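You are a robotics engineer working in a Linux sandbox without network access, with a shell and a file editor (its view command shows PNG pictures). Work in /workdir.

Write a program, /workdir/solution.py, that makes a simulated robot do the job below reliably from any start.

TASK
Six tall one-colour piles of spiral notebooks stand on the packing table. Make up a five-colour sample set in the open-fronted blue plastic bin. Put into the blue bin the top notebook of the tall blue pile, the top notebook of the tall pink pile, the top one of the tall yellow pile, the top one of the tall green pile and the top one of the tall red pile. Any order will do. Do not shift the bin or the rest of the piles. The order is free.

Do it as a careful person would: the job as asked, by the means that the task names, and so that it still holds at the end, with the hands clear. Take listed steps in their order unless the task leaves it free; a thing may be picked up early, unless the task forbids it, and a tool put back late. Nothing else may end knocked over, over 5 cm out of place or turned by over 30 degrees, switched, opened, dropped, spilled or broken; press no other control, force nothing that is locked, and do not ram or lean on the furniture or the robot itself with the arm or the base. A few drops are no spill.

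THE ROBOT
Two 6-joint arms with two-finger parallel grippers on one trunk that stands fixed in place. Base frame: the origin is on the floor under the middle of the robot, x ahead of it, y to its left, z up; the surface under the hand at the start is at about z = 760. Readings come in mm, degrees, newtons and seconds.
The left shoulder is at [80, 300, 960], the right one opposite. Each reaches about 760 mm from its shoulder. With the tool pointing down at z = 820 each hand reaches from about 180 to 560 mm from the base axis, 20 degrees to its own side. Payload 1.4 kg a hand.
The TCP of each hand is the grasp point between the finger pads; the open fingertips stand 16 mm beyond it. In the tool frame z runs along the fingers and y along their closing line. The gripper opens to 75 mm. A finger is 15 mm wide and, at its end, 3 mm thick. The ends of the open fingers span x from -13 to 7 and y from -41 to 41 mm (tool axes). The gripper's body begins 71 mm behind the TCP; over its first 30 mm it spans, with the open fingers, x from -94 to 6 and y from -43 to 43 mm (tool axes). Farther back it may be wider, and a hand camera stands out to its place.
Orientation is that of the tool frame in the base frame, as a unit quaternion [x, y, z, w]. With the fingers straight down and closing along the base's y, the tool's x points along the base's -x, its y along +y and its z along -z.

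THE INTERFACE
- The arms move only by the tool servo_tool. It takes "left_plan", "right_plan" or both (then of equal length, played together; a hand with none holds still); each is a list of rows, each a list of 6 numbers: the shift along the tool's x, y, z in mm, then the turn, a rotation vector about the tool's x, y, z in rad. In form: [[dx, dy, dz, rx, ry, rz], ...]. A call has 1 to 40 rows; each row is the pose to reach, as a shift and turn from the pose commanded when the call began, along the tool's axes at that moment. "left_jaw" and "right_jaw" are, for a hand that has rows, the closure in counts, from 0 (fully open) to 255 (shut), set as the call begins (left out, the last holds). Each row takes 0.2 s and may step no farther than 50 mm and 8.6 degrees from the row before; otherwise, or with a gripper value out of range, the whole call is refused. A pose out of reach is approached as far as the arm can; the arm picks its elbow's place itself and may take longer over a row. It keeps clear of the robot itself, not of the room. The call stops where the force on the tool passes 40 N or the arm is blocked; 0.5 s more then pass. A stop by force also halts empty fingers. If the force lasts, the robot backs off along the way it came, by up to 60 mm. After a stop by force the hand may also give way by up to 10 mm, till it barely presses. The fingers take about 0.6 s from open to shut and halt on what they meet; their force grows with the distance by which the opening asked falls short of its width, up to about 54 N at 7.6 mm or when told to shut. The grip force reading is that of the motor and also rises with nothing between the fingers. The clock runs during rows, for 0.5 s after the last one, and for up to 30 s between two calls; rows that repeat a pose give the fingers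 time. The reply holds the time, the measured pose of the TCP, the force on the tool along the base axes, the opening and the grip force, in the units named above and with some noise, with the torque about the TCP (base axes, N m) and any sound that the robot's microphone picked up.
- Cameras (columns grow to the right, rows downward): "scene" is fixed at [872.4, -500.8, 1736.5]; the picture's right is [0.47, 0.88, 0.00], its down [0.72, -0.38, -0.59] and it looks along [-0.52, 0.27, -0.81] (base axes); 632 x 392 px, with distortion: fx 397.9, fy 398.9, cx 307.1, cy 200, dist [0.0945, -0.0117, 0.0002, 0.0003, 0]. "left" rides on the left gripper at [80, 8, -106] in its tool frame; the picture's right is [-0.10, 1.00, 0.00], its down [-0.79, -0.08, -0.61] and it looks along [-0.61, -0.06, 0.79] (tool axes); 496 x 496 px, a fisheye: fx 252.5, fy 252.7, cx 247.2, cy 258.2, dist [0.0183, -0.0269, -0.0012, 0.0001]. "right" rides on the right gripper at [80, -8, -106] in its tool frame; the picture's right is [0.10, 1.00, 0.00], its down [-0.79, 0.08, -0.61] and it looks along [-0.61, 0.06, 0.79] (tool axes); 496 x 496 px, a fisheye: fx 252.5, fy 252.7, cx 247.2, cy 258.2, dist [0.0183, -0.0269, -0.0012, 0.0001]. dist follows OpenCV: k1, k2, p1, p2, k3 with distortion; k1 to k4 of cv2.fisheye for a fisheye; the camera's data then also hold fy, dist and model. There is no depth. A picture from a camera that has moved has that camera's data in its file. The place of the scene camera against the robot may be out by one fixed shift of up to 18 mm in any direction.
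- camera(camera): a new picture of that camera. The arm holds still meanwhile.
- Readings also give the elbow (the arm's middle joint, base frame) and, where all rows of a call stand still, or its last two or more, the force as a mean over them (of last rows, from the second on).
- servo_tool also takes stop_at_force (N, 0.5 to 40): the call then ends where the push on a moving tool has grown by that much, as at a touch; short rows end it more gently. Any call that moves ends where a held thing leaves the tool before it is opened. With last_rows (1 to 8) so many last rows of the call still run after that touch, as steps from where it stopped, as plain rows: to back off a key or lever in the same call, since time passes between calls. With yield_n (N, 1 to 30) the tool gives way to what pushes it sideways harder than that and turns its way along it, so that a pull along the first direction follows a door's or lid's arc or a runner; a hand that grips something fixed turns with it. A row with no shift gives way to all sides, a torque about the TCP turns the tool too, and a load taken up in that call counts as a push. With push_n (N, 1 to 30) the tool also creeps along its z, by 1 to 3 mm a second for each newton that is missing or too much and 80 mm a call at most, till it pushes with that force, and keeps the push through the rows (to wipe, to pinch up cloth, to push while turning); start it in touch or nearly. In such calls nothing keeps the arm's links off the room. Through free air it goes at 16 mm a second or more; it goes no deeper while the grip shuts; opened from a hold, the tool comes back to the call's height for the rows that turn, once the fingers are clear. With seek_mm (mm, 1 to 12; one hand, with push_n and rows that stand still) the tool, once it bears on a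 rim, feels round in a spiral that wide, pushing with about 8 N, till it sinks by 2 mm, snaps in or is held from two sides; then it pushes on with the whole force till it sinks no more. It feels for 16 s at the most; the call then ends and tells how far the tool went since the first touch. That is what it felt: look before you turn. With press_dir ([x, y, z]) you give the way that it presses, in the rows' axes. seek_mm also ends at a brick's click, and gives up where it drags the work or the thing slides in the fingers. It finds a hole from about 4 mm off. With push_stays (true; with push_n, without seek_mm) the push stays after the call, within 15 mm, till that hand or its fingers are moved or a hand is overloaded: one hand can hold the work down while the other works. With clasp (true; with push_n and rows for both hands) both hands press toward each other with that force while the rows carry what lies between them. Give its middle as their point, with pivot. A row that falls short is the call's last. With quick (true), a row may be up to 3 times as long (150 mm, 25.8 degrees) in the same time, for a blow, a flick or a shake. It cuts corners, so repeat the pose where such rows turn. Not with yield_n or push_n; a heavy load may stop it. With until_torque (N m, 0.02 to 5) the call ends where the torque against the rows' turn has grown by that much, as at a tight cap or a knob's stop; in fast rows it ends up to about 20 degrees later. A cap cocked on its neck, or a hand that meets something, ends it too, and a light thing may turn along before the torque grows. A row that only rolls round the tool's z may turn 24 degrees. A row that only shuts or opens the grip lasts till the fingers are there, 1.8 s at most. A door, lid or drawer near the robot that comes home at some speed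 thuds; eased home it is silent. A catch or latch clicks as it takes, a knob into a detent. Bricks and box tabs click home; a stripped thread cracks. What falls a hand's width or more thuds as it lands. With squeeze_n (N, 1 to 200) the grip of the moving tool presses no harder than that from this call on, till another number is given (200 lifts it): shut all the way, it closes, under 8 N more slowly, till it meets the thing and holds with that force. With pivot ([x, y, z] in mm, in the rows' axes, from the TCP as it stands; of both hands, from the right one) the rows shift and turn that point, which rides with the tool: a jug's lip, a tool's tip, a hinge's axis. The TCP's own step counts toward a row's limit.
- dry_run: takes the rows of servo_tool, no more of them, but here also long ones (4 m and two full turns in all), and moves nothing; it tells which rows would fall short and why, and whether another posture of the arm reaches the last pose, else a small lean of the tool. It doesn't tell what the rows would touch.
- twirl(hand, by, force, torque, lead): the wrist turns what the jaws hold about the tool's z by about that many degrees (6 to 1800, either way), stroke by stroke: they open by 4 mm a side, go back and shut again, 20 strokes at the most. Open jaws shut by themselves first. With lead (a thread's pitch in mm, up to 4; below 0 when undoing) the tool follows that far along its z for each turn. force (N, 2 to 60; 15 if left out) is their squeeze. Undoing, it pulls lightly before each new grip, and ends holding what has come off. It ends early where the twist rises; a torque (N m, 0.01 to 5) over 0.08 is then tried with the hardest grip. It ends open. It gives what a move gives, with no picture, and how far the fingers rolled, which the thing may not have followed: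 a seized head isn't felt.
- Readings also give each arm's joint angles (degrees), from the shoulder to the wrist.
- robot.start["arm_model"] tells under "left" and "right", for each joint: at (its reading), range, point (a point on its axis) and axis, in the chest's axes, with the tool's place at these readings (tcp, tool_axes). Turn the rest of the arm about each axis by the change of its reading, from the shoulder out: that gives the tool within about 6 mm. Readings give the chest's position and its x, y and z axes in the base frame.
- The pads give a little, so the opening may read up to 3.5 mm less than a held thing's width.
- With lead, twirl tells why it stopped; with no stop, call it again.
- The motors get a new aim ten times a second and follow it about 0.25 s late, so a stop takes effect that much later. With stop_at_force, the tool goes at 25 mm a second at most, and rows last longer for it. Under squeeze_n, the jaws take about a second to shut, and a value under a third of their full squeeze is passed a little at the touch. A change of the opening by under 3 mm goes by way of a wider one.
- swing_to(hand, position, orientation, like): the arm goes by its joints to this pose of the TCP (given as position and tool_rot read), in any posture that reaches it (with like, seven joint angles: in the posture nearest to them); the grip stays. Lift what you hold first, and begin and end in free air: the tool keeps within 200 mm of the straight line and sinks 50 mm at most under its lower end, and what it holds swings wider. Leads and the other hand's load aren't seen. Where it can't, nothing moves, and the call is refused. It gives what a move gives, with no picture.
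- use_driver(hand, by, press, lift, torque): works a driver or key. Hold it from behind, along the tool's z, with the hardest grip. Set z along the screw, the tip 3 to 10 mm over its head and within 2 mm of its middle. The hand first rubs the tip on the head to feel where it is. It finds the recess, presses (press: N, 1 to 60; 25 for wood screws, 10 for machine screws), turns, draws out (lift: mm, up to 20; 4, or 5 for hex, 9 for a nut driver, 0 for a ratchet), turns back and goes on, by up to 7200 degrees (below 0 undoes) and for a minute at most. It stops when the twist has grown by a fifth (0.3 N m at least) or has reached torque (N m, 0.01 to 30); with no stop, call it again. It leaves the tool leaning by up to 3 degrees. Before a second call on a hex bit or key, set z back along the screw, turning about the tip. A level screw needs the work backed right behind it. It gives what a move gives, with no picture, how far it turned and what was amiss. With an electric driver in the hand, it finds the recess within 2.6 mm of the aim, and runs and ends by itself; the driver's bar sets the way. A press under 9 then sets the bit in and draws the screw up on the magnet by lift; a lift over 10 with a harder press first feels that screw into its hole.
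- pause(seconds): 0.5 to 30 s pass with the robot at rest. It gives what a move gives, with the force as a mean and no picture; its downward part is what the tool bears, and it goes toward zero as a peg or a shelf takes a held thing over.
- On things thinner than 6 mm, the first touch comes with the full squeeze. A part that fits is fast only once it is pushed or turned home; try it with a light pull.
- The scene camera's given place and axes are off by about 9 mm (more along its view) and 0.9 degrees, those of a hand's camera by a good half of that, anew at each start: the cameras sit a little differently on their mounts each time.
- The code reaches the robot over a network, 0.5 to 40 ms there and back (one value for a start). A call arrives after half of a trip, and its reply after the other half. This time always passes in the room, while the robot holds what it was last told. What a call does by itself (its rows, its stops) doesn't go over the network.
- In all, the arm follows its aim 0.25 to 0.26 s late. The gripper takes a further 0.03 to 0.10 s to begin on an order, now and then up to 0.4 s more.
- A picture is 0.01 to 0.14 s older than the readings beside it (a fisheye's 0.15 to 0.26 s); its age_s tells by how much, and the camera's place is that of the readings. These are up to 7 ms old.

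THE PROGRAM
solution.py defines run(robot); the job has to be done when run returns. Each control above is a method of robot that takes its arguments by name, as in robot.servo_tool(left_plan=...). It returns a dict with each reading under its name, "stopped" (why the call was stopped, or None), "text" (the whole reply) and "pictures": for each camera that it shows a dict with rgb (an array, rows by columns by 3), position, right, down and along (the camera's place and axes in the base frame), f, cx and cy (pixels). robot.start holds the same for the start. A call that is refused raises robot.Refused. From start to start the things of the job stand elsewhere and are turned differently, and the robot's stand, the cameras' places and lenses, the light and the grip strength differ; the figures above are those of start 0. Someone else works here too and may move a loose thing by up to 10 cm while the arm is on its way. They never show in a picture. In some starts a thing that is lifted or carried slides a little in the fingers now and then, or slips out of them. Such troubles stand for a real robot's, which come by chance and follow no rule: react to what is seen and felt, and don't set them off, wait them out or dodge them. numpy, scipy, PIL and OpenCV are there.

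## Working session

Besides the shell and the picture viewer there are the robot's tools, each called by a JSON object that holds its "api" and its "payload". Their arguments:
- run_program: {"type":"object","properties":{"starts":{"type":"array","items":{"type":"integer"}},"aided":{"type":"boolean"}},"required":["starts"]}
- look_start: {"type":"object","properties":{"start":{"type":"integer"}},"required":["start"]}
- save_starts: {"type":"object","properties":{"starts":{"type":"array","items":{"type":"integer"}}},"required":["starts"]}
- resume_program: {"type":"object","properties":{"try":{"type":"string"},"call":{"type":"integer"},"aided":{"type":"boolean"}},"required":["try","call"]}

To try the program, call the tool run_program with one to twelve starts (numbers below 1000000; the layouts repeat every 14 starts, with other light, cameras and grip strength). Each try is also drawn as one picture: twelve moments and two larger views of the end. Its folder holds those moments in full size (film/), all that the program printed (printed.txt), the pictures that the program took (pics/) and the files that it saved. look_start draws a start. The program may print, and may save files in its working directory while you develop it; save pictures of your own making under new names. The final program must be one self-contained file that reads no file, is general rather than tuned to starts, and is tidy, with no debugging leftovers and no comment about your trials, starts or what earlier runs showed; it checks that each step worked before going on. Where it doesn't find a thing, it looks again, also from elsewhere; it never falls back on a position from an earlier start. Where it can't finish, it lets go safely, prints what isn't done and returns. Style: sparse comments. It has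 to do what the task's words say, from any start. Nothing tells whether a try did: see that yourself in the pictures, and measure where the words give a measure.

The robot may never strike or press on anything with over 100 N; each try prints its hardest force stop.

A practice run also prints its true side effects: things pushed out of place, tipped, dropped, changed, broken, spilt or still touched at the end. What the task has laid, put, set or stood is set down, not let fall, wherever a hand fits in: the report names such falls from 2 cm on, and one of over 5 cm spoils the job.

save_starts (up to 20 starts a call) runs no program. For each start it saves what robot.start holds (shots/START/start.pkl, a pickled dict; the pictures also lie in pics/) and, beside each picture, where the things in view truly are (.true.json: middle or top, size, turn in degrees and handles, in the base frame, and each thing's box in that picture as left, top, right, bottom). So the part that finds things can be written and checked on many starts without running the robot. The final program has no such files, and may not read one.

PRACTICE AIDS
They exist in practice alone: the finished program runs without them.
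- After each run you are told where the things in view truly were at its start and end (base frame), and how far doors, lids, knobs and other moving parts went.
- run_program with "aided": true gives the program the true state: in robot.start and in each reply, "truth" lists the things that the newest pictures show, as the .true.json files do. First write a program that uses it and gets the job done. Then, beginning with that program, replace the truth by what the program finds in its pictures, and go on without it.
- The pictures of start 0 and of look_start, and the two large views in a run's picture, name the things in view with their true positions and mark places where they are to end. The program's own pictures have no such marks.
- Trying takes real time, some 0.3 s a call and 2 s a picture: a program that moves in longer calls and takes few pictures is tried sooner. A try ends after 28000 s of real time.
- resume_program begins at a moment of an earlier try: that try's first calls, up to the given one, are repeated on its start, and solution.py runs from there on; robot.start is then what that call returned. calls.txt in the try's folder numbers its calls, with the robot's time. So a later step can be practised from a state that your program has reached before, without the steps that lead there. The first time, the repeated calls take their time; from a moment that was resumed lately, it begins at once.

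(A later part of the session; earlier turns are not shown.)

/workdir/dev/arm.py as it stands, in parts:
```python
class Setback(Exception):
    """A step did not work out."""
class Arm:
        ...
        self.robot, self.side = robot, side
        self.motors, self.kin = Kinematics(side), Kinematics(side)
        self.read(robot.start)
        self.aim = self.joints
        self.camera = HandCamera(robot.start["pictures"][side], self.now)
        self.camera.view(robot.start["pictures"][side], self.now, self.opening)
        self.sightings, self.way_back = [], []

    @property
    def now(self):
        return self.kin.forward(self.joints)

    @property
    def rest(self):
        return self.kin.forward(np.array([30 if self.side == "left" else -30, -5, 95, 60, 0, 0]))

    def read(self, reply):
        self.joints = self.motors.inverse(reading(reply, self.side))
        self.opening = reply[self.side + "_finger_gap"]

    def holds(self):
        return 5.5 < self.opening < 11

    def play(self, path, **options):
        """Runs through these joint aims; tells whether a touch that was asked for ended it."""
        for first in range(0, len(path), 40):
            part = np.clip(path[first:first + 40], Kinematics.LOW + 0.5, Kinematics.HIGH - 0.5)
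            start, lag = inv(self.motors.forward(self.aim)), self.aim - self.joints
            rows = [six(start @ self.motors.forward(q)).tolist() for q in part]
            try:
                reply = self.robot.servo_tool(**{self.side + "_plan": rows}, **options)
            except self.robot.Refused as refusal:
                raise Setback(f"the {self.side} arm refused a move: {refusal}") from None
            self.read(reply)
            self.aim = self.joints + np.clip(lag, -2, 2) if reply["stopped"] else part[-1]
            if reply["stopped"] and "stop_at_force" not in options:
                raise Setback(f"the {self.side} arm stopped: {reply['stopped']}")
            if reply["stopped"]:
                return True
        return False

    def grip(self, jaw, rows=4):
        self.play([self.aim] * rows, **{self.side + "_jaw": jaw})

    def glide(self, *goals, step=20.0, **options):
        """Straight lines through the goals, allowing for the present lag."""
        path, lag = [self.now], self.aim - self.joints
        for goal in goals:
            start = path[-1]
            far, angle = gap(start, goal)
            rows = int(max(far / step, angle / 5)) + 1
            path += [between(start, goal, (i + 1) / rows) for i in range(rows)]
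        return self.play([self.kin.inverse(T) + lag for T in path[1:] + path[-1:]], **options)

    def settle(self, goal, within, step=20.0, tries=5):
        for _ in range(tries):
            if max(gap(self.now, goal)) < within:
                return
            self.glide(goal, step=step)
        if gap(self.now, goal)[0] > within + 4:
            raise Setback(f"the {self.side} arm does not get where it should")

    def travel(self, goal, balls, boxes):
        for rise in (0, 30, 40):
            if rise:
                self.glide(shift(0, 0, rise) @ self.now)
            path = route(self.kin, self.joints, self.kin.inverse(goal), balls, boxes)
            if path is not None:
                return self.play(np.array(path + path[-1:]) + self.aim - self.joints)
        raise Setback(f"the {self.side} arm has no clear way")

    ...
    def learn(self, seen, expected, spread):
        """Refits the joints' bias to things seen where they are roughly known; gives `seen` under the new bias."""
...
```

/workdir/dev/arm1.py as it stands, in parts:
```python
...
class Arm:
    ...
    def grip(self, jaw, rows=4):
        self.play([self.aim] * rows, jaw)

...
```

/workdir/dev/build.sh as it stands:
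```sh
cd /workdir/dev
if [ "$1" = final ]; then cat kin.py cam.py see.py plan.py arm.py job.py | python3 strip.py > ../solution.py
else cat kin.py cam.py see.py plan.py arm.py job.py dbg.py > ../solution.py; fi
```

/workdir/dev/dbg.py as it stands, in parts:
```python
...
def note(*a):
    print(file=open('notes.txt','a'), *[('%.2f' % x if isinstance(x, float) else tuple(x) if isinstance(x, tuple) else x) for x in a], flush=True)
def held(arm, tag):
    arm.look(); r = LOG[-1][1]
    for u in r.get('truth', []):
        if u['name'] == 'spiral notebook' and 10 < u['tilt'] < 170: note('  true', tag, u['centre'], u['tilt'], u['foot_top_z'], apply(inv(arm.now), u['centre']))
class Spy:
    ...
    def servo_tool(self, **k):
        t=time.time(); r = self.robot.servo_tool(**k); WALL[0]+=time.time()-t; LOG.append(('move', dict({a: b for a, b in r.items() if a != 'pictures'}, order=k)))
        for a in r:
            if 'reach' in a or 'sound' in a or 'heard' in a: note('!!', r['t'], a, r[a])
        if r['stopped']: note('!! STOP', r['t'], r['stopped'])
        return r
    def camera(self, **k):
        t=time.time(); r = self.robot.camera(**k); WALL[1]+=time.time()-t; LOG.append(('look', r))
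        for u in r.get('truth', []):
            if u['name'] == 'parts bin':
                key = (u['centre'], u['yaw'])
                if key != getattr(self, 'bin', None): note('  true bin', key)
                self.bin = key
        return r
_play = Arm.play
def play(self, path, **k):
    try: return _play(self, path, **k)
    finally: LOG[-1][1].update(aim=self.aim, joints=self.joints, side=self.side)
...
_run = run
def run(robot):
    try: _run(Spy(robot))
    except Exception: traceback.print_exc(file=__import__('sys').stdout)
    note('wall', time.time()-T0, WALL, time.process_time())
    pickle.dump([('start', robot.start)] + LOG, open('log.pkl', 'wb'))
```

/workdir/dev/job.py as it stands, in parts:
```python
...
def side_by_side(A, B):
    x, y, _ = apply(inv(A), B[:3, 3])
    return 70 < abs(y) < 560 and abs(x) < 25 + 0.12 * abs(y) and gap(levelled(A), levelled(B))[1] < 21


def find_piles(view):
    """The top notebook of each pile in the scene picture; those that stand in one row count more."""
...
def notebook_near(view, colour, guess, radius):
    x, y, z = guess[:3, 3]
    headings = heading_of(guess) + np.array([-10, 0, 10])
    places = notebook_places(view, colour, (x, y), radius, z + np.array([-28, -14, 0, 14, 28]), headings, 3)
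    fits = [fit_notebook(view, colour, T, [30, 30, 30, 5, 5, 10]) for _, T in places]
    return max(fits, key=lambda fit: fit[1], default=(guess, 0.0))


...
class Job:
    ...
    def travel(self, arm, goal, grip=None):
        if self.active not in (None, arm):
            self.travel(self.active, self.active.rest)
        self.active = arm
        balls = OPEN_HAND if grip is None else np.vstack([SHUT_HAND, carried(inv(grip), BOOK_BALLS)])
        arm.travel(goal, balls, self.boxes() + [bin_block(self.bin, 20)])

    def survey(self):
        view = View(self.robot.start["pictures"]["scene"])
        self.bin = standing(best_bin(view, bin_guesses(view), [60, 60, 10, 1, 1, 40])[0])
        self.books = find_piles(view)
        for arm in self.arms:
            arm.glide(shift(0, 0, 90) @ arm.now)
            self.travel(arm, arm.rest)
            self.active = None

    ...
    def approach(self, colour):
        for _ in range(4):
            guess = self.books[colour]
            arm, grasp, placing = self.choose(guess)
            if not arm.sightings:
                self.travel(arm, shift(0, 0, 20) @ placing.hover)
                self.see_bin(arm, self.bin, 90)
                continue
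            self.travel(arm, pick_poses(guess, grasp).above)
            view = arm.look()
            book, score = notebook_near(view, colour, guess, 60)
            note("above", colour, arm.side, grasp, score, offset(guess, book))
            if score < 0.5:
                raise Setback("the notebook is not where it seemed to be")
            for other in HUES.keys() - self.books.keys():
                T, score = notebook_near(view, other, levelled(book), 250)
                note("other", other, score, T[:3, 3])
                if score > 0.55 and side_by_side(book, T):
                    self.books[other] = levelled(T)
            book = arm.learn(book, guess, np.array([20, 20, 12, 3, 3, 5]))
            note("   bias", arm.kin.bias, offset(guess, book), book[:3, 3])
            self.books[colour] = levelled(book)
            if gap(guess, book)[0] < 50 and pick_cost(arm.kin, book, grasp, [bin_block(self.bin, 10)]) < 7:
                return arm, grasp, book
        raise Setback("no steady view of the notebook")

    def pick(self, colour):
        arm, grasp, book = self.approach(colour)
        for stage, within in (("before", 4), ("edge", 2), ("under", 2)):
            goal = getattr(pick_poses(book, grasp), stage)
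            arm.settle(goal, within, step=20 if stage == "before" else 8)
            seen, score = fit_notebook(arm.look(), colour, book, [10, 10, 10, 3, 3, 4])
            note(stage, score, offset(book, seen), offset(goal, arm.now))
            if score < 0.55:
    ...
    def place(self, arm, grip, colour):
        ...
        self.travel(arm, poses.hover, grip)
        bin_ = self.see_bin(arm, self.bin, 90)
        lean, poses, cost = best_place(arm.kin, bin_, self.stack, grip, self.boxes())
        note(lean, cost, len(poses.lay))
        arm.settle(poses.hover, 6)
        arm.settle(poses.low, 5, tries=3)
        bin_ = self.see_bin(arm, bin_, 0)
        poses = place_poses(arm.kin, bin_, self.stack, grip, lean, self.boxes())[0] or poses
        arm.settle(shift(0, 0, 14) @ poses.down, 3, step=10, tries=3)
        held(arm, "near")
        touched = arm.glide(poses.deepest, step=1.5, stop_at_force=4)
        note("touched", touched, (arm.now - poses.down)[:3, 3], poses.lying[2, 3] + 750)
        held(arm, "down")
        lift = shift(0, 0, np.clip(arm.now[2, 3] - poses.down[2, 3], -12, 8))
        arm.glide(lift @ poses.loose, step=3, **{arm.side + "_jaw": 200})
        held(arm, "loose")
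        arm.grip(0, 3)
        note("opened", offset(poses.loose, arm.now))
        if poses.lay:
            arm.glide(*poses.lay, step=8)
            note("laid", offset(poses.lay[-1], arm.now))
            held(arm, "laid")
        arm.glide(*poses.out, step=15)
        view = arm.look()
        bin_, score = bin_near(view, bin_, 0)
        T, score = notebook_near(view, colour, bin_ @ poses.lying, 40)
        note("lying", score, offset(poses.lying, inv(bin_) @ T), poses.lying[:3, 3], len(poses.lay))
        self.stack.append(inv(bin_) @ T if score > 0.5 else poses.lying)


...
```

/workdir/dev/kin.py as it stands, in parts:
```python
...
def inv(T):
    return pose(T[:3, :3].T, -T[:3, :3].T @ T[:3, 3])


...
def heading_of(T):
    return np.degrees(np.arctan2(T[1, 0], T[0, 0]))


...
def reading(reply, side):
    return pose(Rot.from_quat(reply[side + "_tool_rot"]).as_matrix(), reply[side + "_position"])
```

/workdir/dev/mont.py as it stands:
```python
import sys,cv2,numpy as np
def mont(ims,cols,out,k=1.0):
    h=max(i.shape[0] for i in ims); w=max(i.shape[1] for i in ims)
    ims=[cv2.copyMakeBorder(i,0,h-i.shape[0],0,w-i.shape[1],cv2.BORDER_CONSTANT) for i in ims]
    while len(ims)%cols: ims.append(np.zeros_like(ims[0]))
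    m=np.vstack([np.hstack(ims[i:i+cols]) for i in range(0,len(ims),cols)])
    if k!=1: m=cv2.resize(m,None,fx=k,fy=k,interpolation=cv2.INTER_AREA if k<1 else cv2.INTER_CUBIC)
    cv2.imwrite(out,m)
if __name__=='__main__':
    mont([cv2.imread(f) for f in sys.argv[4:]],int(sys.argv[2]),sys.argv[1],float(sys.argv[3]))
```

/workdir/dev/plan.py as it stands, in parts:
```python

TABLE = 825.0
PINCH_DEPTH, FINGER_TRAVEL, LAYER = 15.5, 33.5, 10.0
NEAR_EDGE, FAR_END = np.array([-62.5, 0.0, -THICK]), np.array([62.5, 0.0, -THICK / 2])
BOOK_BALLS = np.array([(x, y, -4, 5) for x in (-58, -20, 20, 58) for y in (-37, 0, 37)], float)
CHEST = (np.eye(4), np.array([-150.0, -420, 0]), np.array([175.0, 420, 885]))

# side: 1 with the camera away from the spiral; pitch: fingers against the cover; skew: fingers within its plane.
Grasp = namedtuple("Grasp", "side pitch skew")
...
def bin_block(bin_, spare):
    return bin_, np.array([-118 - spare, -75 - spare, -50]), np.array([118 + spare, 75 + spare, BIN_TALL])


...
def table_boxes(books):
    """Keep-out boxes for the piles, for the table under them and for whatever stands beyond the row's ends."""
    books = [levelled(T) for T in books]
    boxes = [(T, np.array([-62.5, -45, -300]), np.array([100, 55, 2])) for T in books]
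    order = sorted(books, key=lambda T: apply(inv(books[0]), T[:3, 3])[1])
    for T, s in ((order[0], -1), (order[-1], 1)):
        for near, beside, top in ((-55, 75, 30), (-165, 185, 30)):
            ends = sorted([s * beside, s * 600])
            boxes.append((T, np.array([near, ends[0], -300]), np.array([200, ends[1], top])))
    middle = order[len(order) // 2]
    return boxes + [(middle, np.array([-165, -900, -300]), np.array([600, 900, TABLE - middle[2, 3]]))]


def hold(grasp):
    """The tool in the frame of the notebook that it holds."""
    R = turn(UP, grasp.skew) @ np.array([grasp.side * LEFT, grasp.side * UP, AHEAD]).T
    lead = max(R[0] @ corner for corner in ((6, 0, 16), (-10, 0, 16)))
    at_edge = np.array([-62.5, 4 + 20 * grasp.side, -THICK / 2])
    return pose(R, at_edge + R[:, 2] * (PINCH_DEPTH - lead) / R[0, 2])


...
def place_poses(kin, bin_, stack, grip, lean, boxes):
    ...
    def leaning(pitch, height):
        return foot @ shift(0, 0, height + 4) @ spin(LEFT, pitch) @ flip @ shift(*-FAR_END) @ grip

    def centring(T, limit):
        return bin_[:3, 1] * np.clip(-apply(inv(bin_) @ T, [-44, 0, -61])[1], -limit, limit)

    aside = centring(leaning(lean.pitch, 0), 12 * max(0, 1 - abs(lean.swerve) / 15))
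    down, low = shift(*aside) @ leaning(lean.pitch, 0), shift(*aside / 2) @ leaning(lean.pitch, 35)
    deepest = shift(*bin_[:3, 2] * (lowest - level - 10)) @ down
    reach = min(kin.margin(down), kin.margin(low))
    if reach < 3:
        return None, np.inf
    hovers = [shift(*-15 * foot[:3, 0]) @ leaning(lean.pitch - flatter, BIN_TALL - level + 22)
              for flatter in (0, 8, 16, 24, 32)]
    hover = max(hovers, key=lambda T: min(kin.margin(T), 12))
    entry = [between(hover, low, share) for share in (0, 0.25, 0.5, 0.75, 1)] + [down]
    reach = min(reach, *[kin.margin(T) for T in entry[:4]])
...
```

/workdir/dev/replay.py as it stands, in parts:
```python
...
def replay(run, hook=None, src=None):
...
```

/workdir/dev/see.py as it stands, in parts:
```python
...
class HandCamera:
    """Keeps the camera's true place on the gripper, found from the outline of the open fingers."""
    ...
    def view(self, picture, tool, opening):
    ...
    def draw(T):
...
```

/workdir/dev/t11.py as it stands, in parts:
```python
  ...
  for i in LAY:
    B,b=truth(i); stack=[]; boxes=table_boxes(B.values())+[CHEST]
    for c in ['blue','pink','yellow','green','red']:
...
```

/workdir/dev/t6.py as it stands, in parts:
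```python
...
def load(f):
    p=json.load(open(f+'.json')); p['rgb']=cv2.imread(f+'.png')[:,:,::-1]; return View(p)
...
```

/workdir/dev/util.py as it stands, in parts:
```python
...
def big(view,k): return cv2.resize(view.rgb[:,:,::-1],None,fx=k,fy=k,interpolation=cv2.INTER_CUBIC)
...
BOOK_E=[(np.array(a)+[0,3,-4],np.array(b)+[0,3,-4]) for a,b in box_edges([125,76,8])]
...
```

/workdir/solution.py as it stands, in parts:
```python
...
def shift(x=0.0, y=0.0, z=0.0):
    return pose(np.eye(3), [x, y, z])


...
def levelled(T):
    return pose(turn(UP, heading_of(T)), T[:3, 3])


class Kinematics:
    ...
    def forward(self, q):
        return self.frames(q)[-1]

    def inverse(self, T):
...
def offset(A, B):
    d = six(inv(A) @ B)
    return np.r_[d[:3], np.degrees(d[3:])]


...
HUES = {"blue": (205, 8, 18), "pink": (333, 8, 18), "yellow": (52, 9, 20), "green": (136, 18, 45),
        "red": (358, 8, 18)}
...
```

```bash
cd /workdir && grep -vE "^(before|edge|under|opened|laid)" runs/009_start0/notes.txt | cut -c1-150; echo; grep -vE "^(before|edge|under|opened|laid)" runs/009_start7/notes.txt | cut -c1-150
```

```text
choose right (1, 25, 0) 7.94
  true bin ([425.0, 8.0, 822.0], -159.0)
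bin 0.85 [-16.2   2.2  -6.8   4.9   0.3   1.8]
   bias [-1.3 -0.8 -0.1  2.   0.2  1.9] [ 0.   0.  -0.8  2.5  0.3 -0. ]
choose right (1, 25, 0) 5.22
above blue right (1, 25, 0) 0.69 [ -3.5 -40.1  13.8  -0.8   0.   -2. ]
   bias [-0.4 -0.6  0.3  1.6 -0.5  2.3] [ -6.  -30.5  10.1  -0.2   0.4  -0.7] [ 407.  -542.9  922.1]
gap 7.70
  true away [387.0, -488.0, 988.0] 26 [954.0, 1022.0] [ -8.8 -12.   81.4]
(-1, 0, 58, 1) 2
bin 0.75 [-12.8 -14.7   0.3   0.9  -1.4   1.5]
   bias [-1.4 -0.3  0.1  1.5 -1.1  2.4] [ 0.   0.   0.3  0.7 -0.8  0. ]
(-1, 0, 66, 1) 3.87 5
bin 0.72 [-2.9 10.5  9.9  1.7  3.4 -1.1]
   bias [-1.6  0.4 -0.1  2.1 -1.6  2.1] [ 0.   0.   6.   1.4  2.8 -0. ]
  true near [395.0, 66.0, 835.0] 64 [777.0, 894.0] [-19.5  -3.9  73.9]
!! STOP 70.20 stopped in row 2 (right hand): the force on the tool changed by as much as was asked; the commanded pose now lies on the row's line, as 
touched True [1.9 0.5 9.6] 764.00
  true down [397.0, 67.0, 833.0] 63 [774.0, 893.0] [-20.2  -4.   73.7]
  true loose [390.0, 63.0, 820.0] 60 [763.0, 877.0] [-22.   -6.6  71.8]
lying 0.47 [ 17.5  -2.4 -25.4  14.2  -3.1   3.7] [-27.5 -12.   14. ] 5
choose right (-1, 25, 0) 8.81
above pink right (-1, 25, 0) 0.70 [-23.7 -24.7   6.6   0.1  -4.7   1.8]
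   bias [-1.8  0.9 -0.7  2.2 -2.1  2.1] [-22.4 -21.9   4.8   0.2  -4.3   2. ] [ 481.6 -458.9  916.8]
gap 7.90
  true away [461.0, -421.0, 987.0] 26 [953.0, 1021.0] [-28.1   3.8  76.9]
(-1, 0, 66, -1) 4
bin 0.75 [-2.7 -4.7 -3.8 -3.6  3.5  5.5]
   bias [-1.9  0.5 -0.4  2.  -1.9  1.9] [ 0.   0.  -2.6 -2.9  3.3  0.1]
(-1, -8, 58, -1) 10.37 0
bin 0.80 [-0.8  2.5  2.2  4.3  2.9 -4.5]
   bias [-1.5  0.4 -0.5  2.5 -1.3  1.9] [ 0.   0.   0.1  0.8  5.6 -0. ]
  true near [411.0, 48.0, 840.0] 128 [786.0, 894.0] [-13.2  -2.9  72.5]
!! STOP 124.30 stopped in row 3 (right hand): the force on the tool changed by as much as was asked; the commanded pose now lies on the row's line, as
touched True [ 1.1 -1.3  9.1] 766.00
  true down [413.0, 48.0, 836.0] 128 [782.0, 890.0] [-14.2  -2.6  72. ]
  true loose [406.0, 47.0, 825.0] 131 [772.0, 879.0] [-15.7  -6.5  70. ]
lying 0.57 [  13.3    0.    -0.1 -178.2  -13.7   -0.6] [-15.5  -5.6  16. ] 0
choose right (-1, 25, 10) 8.81
above yellow right (-1, 25, 10) 0.75 [-24.2 -24.2   0.7   1.1  -3.9   1. ]
   bias [-1.7  0.8 -1.2  2.9 -1.6  1.8] [-22.9 -22.6   0.1   1.   -3.7   1.2] [ 558.9 -377.1  912.1]
gap 7.70
  true away [540.0, -340.0, 983.0] 25 [950.0, 1017.0] [-14.3   9.   80.2]
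(-1, 0, 74, -1) 7
bin 0.79 [ 5.2  5.   5.7  1.4  0.7 -0.4]
   bias [-1.6  1.  -1.2  3.1 -1.6  1.7] [ 0.   0.   4.5  1.1  0.7 -0. ]
(-1, 0, 74, -1) 6.93 7
bin 0.77 [-2.5 -0.3  4.   0.9  0.3  0.1]
   bias [-1.8  1.3 -1.4  3.2 -1.9  1.5] [ 0.   0.   6.7  1.6  1.1 -0. ]
  true near [397.0, 60.0, 860.0] 108 [798.0, 922.0] [-1.4 -2.8 73.5]
!! STOP 175.90 stopped in row 2 (right hand): the force on the tool changed by as much as was asked; the commanded pose now lies on the row's line, as
touched True [ 1.1 -1.2 12.4] 776.00
  true down [397.0, 60.0, 860.0] 108 [798.0, 921.0] [-1.5 -2.1 73. ]
lying 0.61 [  -8.6   11.6   -5.3 -176.1    1.3   -0.7] [-16.7 -12.   26. ] 7
choose right (-1, 25, 0) 9.40
above green right (-1, 25, 0) 0.79 [-12.7 -18.2  12.6  -3.9  -2.4   2.6]
   bias [-2.   1.5 -1.5  3.  -2.2  1.9] [-11.7 -16.9  10.1  -3.3  -2.2   2.4] [ 649.2 -293.1  922.1]
gap 7.80
  true away [628.0, -251.0, 989.0] 25 [955.0, 1023.0] [-24.3   2.7  71.7]
(-1, -8, 58, -1) 1
bin 0.79 [ 4.6  0.1  1.3  0.5  0.6 -1. ]
   bias [-1.9  1.5 -1.5  3.  -2.1  1.9] [ 0.   0.   0.9  0.4  0.5 -0. ]
(-1, -8, 58, -1) 8.76 1
bin 0.71 [-8.2  0.2 -4.5 -0.5  4.6  0.7]
   bias [-1.8  1.4 -1.5  3.1 -1.8  2. ] [ 0.   0.  -2.9  0.   4.8 -0. ]
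  true near [417.0, 32.0, 858.0] 128 [804.0, 911.0] [-10.6  -0.1  69.9]
!! STOP 228.70 stopped in row 4 (right hand): the force on the tool changed by as much as was asked; the commanded pose now lies on the row's line, as
touched True [-0.1  0.4  9.2] 786.00
  true down [417.0, 31.0, 854.0] 127 [801.0, 908.0] [-11.4  -0.9  69.8]
  true loose [417.0, 29.0, 845.0] 131 [793.0, 897.0] [-16.4  -2.4  64.2]
  true laid [414.0, 20.0, 828.0] 153 [793.0, 863.0] [-21.2 -10.3  63.6]
lying 0.55 [  19.3    4.2   -1.6 -173.3  -10.1   -0.2] [ 3.9 -5.6 36. ] 1
choose right (-1, 15, 20) 14.28
above red right (-1, 15, 20) 0.81 [-18.3 -20.1  20.5   0.3  -0.2   2.1]
   bias [-2.   1.7 -1.9  3.3 -2.   2. ] [-16.6 -19.8  19.    0.2  -0.1   2.2] [ 724.9 -216.7  931. ]
gap 7.90
  true away [702.0, -171.0, 1002.0] 14 [980.0, 1024.0] [-5.1  5.  69.2]
(-1, 0, 58, -1) 2
bin 0.70 [ 9.2  5.8  1.2 -0.   0.  -0.7]
   bias [-1.9  1.6 -1.7  3.2 -2.1  2. ] [ 0.   0.   0.9 -0.   0.   0. ]
(-1, 0, 58, -1) 8.08 2
bin 0.71 [-6.3 -2.2  4.2  1.3  1.2  0.8]
   bias [-2.   1.6 -1.6  3.2 -2.   1.9] [ 0.   0.   4.5  1.2  1.1 -0. ]
  true near [411.0, 34.0, 877.0] 124 [821.0, 934.0] [12.5 -1.7 66. ]
!! STOP 279.90 stopped in row 4 (right hand): the force on the tool changed by as much as was asked; the commanded pose now lies on the row's line, as
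touched True [-0.6 -0.3 10.7] 796.00
  true down [411.0, 33.0, 875.0] 124 [819.0, 932.0] [12.4 -1.9 65.1]
  true loose [415.0, 37.0, 863.0] 121 [802.0, 923.0] [15.6 -9.3 69.6]
lying 0.65 [ 37.6  41.8  46.9 168.6  13.5  18. ] [-2.6 -3.9 46. ] 2
wall 550.56 [414.19870352745056, 103.13783884048462] 34.53

choose left (1, 25, 0) 12.02
  true bin ([457.0, 362.0, 822.0], 100.0)
bin 0.88 [-13.8  -5.   13.1  -1.6   4.4  -0.7]
   bias [ 0.2  1.1  0.5  1.4  0.7 -0.8] [ 0.   0.  -0.3 -0.5  1.4  0. ]
choose left (1, 25, 0) 9.89
above blue left (1, 25, 0) 0.79 [-14.5 -30.1   4.9   1.   -0.7   0.6]
   bias [ 1.9  1.2  0.4  1.5  1.3 -0.6] [ -5.9 -14.5   2.7   1.1  -0.4   1.6] [706.6 -15.  914.7]
gap 7.70
  true away [671.0, -20.0, 985.0] 25 [953.0, 1018.0] [-34.    2.2  71.2]
(-1, -8, 58, 1) 0
bin 0.88 [ 2.  -8.3  2.5 -0.1 -0.2  1. ]
   bias [ 1.7  1.3  0.6  1.1  1.6 -0.5] [ 0.   0.   1.3  0.  -0.1  0. ]
(-1, -8, 58, 1) 8.60 0
bin 0.83 [ 2.9  0.9 -1.3  0.9 -1.1 -0.2]
   bias [ 1.6  1.3  0.7  0.8  1.3 -0.5] [ 0.   0.   0.   0.7 -1.   0. ]
  true near [511.0, 368.0, 834.0] 60 [776.0, 892.0] [-37.2   8.9  68.3]
!! STOP 66.60 stopped in row 17 (left hand): the force on the tool changed by as much as was asked; the commanded pose now lies on the row's line, as 
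touched True [ 6.5  0.5 -0.9] 764.00
  true down [521.0, 372.0, 820.0] 58 [763.0, 877.0] [-36.5   9.5  69.6]
  true loose [518.0, 372.0, 816.0] 51 [763.0, 868.0] [-42.4  15.1  69. ]
lying 0.56 [ 22.7  -4.5 -18.7  -1.5   2.3  -1.2] [-21.9  -5.6  14. ] 0
choose left (1, 25, 0) 7.52
above pink left (1, 25, 0) 0.79 [ -5.9 -14.    3.1   1.1  -2.3   2.1]
   bias [ 2.1  1.3  0.6  1.   1.7 -0.3] [ -4.5 -10.1   2.2   1.2  -2.1   2.2] [713.   89.4 914.2]
gap 7.70
  true away [677.0, 85.0, 990.0] 25 [957.0, 1023.0] [-35.7   2.4  74.7]
(-1, -8, 58, 1) 0
bin 0.85 [-3.3 -3.2  1.4 -0.2 -0.   0.4]
   bias [ 2.1  1.2  0.7  0.9  1.8 -0.3] [ 0.   0.   1.  -0.1 -0.  -0. ]
(-1, -8, 58, 1) 8.90 0
bin 0.85 [ 3.4  0.3 -1.5  1.  -0.8 -0.1]
   bias [ 2.   1.2  0.8  0.8  1.6 -0.3] [ 0.   0.  -0.5  0.7 -0.7  0. ]
  true near [513.0, 370.0, 841.0] 60 [783.0, 899.0] [-39.3   8.8  71.8]
!! STOP 112.90 stopped in row 16 (left hand): the force on the tool changed by as much as was asked; the commanded pose now lies on the row's line, as
touched True [8.2 0.2 3.4] 774.00
  true down [524.0, 372.0, 831.0] 58 [775.0, 888.0] [-39.1   9.   73.3]
  true loose [520.0, 372.0, 826.0] 51 [772.0, 880.0] [-45.2  16.4  73.1]
lying 0.82 [21.3 -3.3 -6.1 -4.1 -0.7  1.9] [-21.9  -5.6  24. ] 0
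choose left (1, 25, 0) 6.66
above yellow left (1, 25, 0) 0.83 [ -5.3 -13.7 -10.4   2.8  -2.5   3.1]
   bias [ 2.2  1.2  0.8  0.8  1.8 -0.3] [ -5.2 -11.9 -10.    2.7  -2.5   3.2] [709.8 205.1 902. ]
gap 7.70
  true away [674.0, 191.0, 986.0] 24 [954.0, 1018.0] [-40.5   2.4  77.7]
wall 255.30 [180.54665422439575, 46.77061700820923] 28.60
```

```bash
cd /workdir/dev && cat > t20.py <<'EOF'
exec(open('kin.py').read()+open('cam.py').read()+open('see.py').read()+open('plan.py').read()+open('util.py').read())
import re
def heldviews(run):
    L=pickle.load(open('../runs/%s/log.pkl'%run,'rb')); S=L[0][1]; cams={s:HandCamera(S['pictures'][s],reading(S,s)) for s in ('left','right')}
    for s in cams: cams[s].view(S['pictures'][s],reading(S,s),75)
    G=[tuple(map(int,m)) for m in re.findall(r'above \w+ \w+ \((-?\d+), (\d+), (-?\d+)\)[^\n]*\n(?:(?!above|gap)[^\n]*\n)*gap',open('../runs/%s/notes.txt'%run).read())]
    op={s:75 for s in cams}; k=-1; out=[]
    for i,(kind,r) in enumerate(L[1:],1):
        if kind=='move':
            for s in cams:
                if op[s]>30 and r[s+'_finger_gap']<12: k+=1
                op[s]=r[s+'_finger_gap']
        else:
            s=list(r['pictures'])[0]
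            if s=='scene': continue
            v=cams[s].view(r['pictures'][s],np.eye(4),op[s])
            if 5<op[s]<12: out.append((i,k,s,Grasp(*G[k]),v))
    return out
if __name__=='__main__':
    ims=[]
    for run,ks in (('009_start0',(0,1,2)),('009_start7',(0,1,2))):
        H=heldviews(run)
        for k in ks:
            i,_,s,g,v=[h for h in H if h[1]==k][0]; im=big(v,2.5); draw(im,v,inv(hold(g)),BOOK_E,(255,255,0),2.5); ims.append(im[100:1000,470:800]); print(run,i,s,g)
    mont(ims,6,'../tmp/a.png')
    L=pickle.load(open('../runs/009_start0/log.pkl','rb')); print([r['stopped'] for k,r in L[1:] if k=='move' and r['stopped']][0])
EOF
python3 t20.py
```

```text
009_start0 27 right Grasp(side=1, pitch=25, skew=0)
009_start0 63 right Grasp(side=-1, pitch=25, skew=0)
009_start0 100 right Grasp(side=-1, pitch=25, skew=10)
009_start7 25 left Grasp(side=1, pitch=25, skew=0)
009_start7 60 left Grasp(side=1, pitch=25, skew=0)
009_start7 91 left Grasp(side=1, pitch=25, skew=0)
stopped in row 2 (right hand): the force on the tool changed by as much as was asked; the commanded pose now lies on the row's line, as far along as the tool got
```

View /workdir/tmp/a.png

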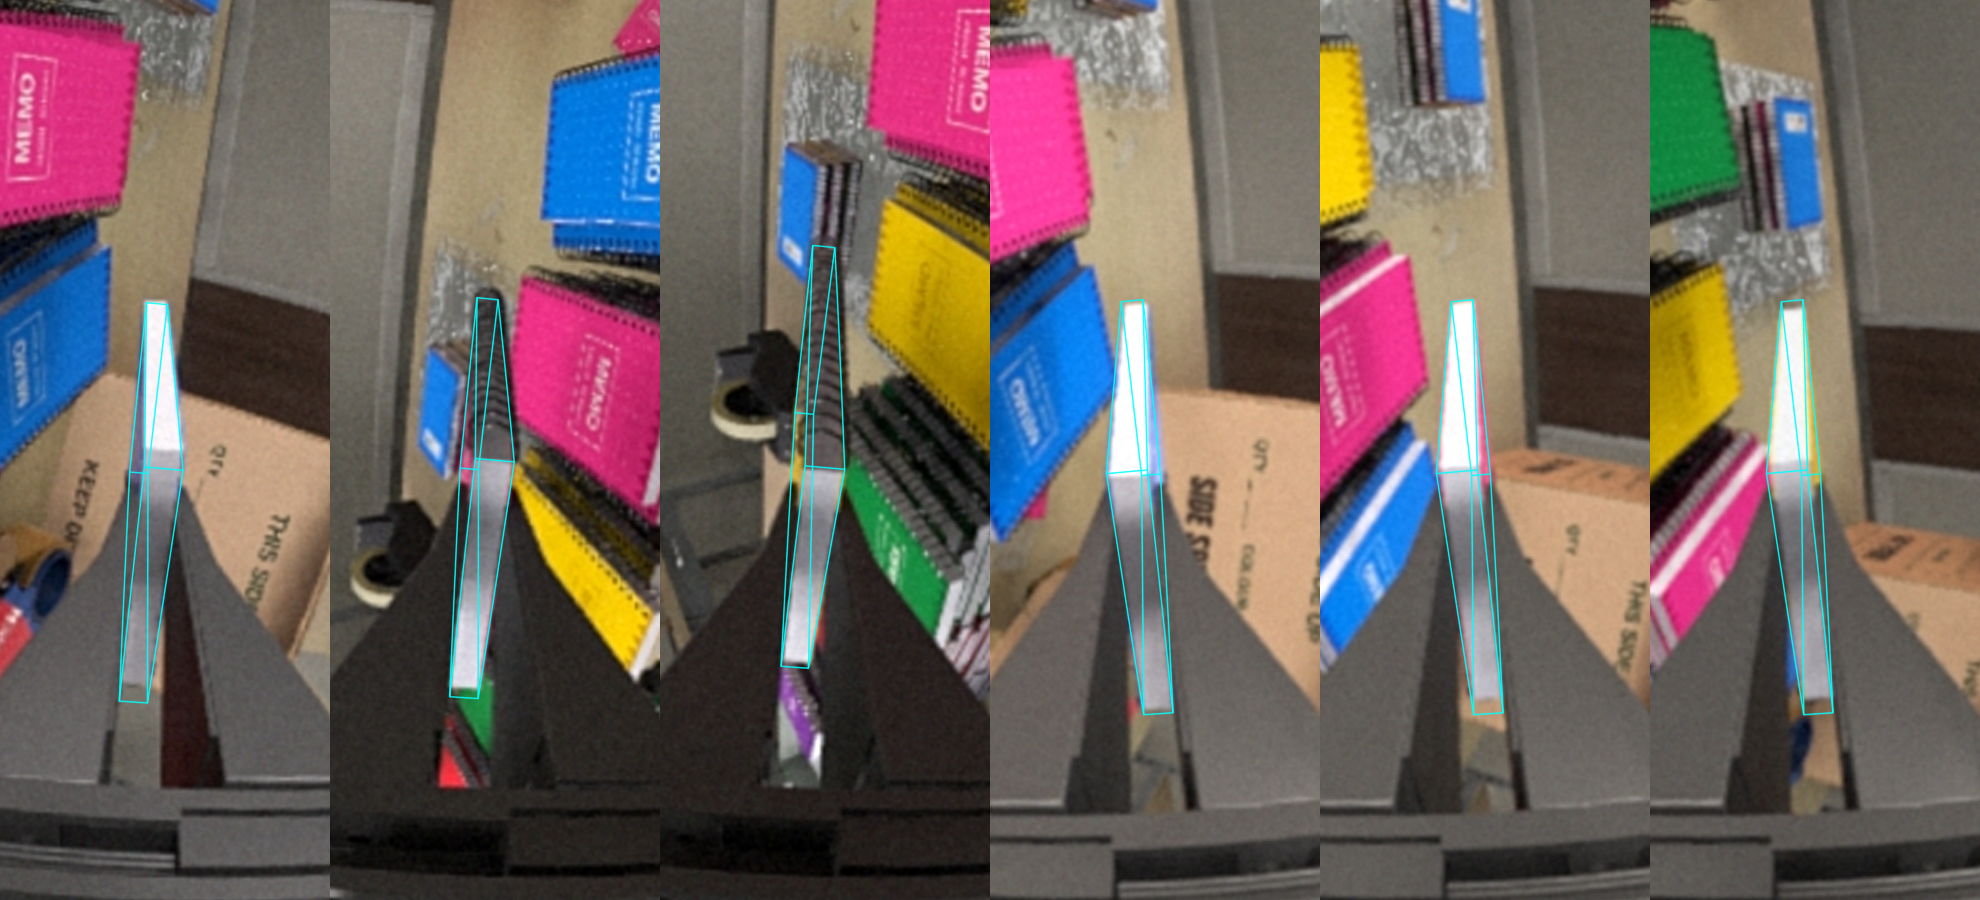

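```bash
cd /workdir/dev && cat > t21.py <<'EOF'
import replay, numpy as np
J=[]
def hook(G,r):
    bp=G['best_place']
    def b(*a):
        J.append(a); return bp(*a)
    G['best_place']=b
G,L=replay.replay('009_start7',hook); globals().update({k:v for k,v in G.items() if k[0]!='_'})
kin,bin_,stack,grip,boxes=J[-1]
print(bin_[:3,3],heading_of(bin_),[T[:3,3] for T in stack]); print([(b[0][:3,3],round(heading_of(b[0]))) for b in boxes])
for k in range(len(boxes)):
    l,P,c=G['best_place'](kin,bin_,stack,grip,boxes[:k]+boxes[k+1:]); print(k,l,c)
EOF
python3 t21.py
```

```text
end AttributeError("'NoneType' object has no attribute 'lay'")
[449.4 372.3 760. ] -168.7067511156053 [array([-43.8,   2. ,  -4.7]), array([-42.5,   0.6,  17.9])]
[(array([706.6, -15. , 914.7]), 2), (array([713. ,  89.4, 914.2]), 2), (array([709.8, 205.1, 902. ]), 3), (array([715., 322., 912.]), 0), (array([720., 427., 912.]), 0), (array([706.6, -15. , 914.7]), 2), (array([706.6, -15. , 914.7]), 2), (array([720., 427., 912.]), 0), (array([720., 427., 912.]), 0), (array([709.8, 205.1, 902. ]), 3), (array([0., 0., 0.]), 0)]
0 None inf
1 None inf
2 None inf
3 None inf
4 None inf
5 None inf
6 None inf
7 None inf
8 None inf
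9 Lean(way=-1, swerve=0, pitch=74, face=1) 2.7744142169975077
10 None inf
```

```bash
cd /workdir/dev && python3 - <<'EOF'
p=open('plan.py').read()
p=p.replace('''    middle = order[len(order) // 2]
    return boxes + [(middle, np.array([-165, -900, -300]), np.array([600, 900, TABLE - middle[2, 3]]))]''','''    return boxes''')
p=p.replace('"""Keep-out boxes for the piles, for the table under them and for whatever stands beyond the row\'s ends."""','"""Keep-out boxes for the piles and for whatever stands beyond the ends of their row."""').replace('table_boxes','pile_boxes')
p=p.replace("TABLE = 825.0\n","").replace("np.array([175.0, 420, 885]))\n","np.array([175.0, 420, 885]))\nTABLES = (np.eye(4), np.array([0.0, -1500, 0]), np.array([1500.0, 1500, 825]))\n")
p=p.replace("(lowest - level - 10)","(lowest - level - 6)")
open('plan.py','w').write(p)
a=open('arm.py').read()
a=a.replace('''        """Runs through these joint aims; tells whether a touch that was asked for ended it."""
''','').replace('def play(self, path, **options):','def play(self, path, jaw=None):')
a=a.replace('''            try:
                reply = self.robot.servo_tool(**{self.side + "_plan": rows}, **options)''','''            order = {self.side + "_plan": rows} | ({} if jaw is None else {self.side + "_jaw": jaw})
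            try:
                reply = self.robot.servo_tool(**order)''')
a=a.replace('''            if reply["stopped"] and "stop_at_force" not in options:
                raise Setback(f"the {self.side} arm stopped: {reply['stopped']}")
            if reply["stopped"]:
                return True
        return False
''','''            if reply["stopped"]:
                raise Setback(f"the {self.side} arm stopped: {reply['stopped']}")
''')
a=a.replace('''self.play([self.aim] * rows, **{self.side + "_jaw": jaw})''','self.play([self.aim] * rows, jaw)')
a=a.replace('''step=20.0, **options):
        """Straight lines through the goals, allowing for the present lag."""
        path, lag = [self.now], self.aim - self.joints
''','''step=20.0, lag=None, jaw=None):
        """Straight lines through the goals, allowing for the present lag unless another is given."""
        lag = self.lag if lag is None else lag
        path = [self.kin.forward(self.aim - lag)]
''').replace("return self.play([self.kin.inverse(T) + lag for T in path[1:] + path[-1:]], **options)","self.play([self.kin.inverse(T) + lag for T in path[1:] + path[-1:]], jaw)")
a=a.replace('''    @property
    def rest''','''    @property
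    def lag(self):
        return self.aim - self.joints

    @property
    def rest''').replace("inv(self.motors.forward(self.aim)), self.aim - self.joints","inv(self.motors.forward(self.aim)), self.lag").replace("np.array(path + path[-1:]) + self.aim - self.joints","np.array(path + path[-1:]) + self.lag")
open('arm.py','w').write(a)
j=open('job.py').read()
j=j.replace('table_boxes','pile_boxes').replace("self.boxes() + [bin_block(self.bin, 20)])\n\n    def survey","self.boxes() + [TABLES, bin_block(self.bin, 20)])\n\n    def survey")
j=j.replace('''            for other in HUES.keys() - self.books.keys():
                T, score = notebook_near(view, other, levelled(book), 250)
                note("other", other, score, T[:3, 3])
                if score > 0.55 and side_by_side(book, T):
                    self.books[other] = levelled(T)
            book = arm.learn(book, guess, np.array([20, 20, 12, 3, 3, 5]))
            note("   bias", arm.kin.bias, offset(guess, book), book[:3, 3])
            self.books[colour] = levelled(book)
''','''            book = arm.learn(book, guess, np.array([20, 20, 12, 3, 3, 5]))
            view.T = arm.now @ arm.camera.mount
            note("   bias", arm.kin.bias, offset(guess, book), book[:3, 3])
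            if colour in self.from_afar:
                for other in self.from_afar:
                    self.books[other] = shift(*(book - guess)[:2, 3]) @ self.books[other]
                self.from_afar.remove(colour)
            self.books[colour] = levelled(book)
            for other in HUES.keys() - self.books.keys():
                T, score = notebook_near(view, other, levelled(book), 250)
                note("other", other, score, T[:3, 3])
                if score > 0.55 and side_by_side(book, T):
                    self.books[other] = levelled(T)
''').replace("        self.books = find_piles(view)\n","        self.books = find_piles(view)\n        self.from_afar = set(self.books)\n")
a=j.index('        held(arm, "near")'); b=j.index('        held(arm, "loose")')
j=j[:a]+'''        arm.glide(shift(0, 0, 6) @ poses.down, step=4)
        lag = arm.lag
        held(arm, "near")
        arm.glide(poses.deepest, step=3)
        note("deepest", (arm.now - poses.down)[:3, 3], poses.lying[2, 3] + 750)
        held(arm, "down")
        arm.glide(poses.loose, step=4, lag=lag, jaw=200)
'''+j[b:]
j=j.replace("arm.settle(shift(0, 0, 14) @ poses.down","arm.settle(shift(0, 0, 16) @ poses.down")
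j=j.replace("self.stack.append(inv(bin_) @ T if score > 0.5 else poses.lying)","self.stack.append(shift(15 * lean.way) @ poses.lying)")
open('job.py','w').write(j)
s=open('dbg.py').read()
s=s.replace("""    try: _run(Spy(robot))
    except Exception: traceback.print_exc(file=__import__('sys').stdout)
""","""    spy = Spy(robot)
    try: _run(spy)
    except Exception as e:
        note(traceback.format_exc()); print(repr(e))
        for c in ('scene', 'left', 'right'): spy.camera(camera=c)
""").replace("def play(self, path, **k):\n    try: return _play(self, path, **k)","def play(self, *a):\n    try: return _play(self, *a)")
open('dbg.py','w').write(s)
s=open('t11.py').read().replace('table_boxes','pile_boxes'); open('t11.py','w').write(s)
EOF
sh build.sh; python3 t11.py | cut -c1-200 | sed -n '1p;3p;7p'; python3 -c "import ast;ast.parse(open('../solution.py').read())"; python3 -m pyflakes ../solution.py 2>&1 | head
```

```text
0 r 1 25 -10 / -1 0 58 1 c7 L2  1s | r -1 25 0 / -1 -8 66 -1 c9 L4  1s | r -1 25 0 / -1 -8 66 -1 c9 L4  1s | r -1 25 10 / -1 0 74 -1 c8 L9  0s | r -1 15 10 / -1 0 74 -1 c10 L9  0s
2 r 1 25 -20 / -1 -8 66 1 c11 L2  1s | r -1 25 20 / 1 8 66 1 c11 L2  1s | r -1 25 20 / 1 8 58 1 c10 L1  1s | r -1 25 20 / 1 8 58 1 c9 L2  1s | r -1 25 20 / 1 8 58 1 c9 L3  0s
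7 l 1 25 0 / -1 0 66 1 c4 L5  1s | l -1 25 0 / -1 0 74 1 c3 L8  1s | l 1 25 0 / -1 0 74 1 c3 L9  0s | l 1 25 0 / -1 0 74 1 c3 L10  0s | l -1 25 0 / -1 0 74 1 c2 L10  0s
python3.13: No module named pyflakes
```

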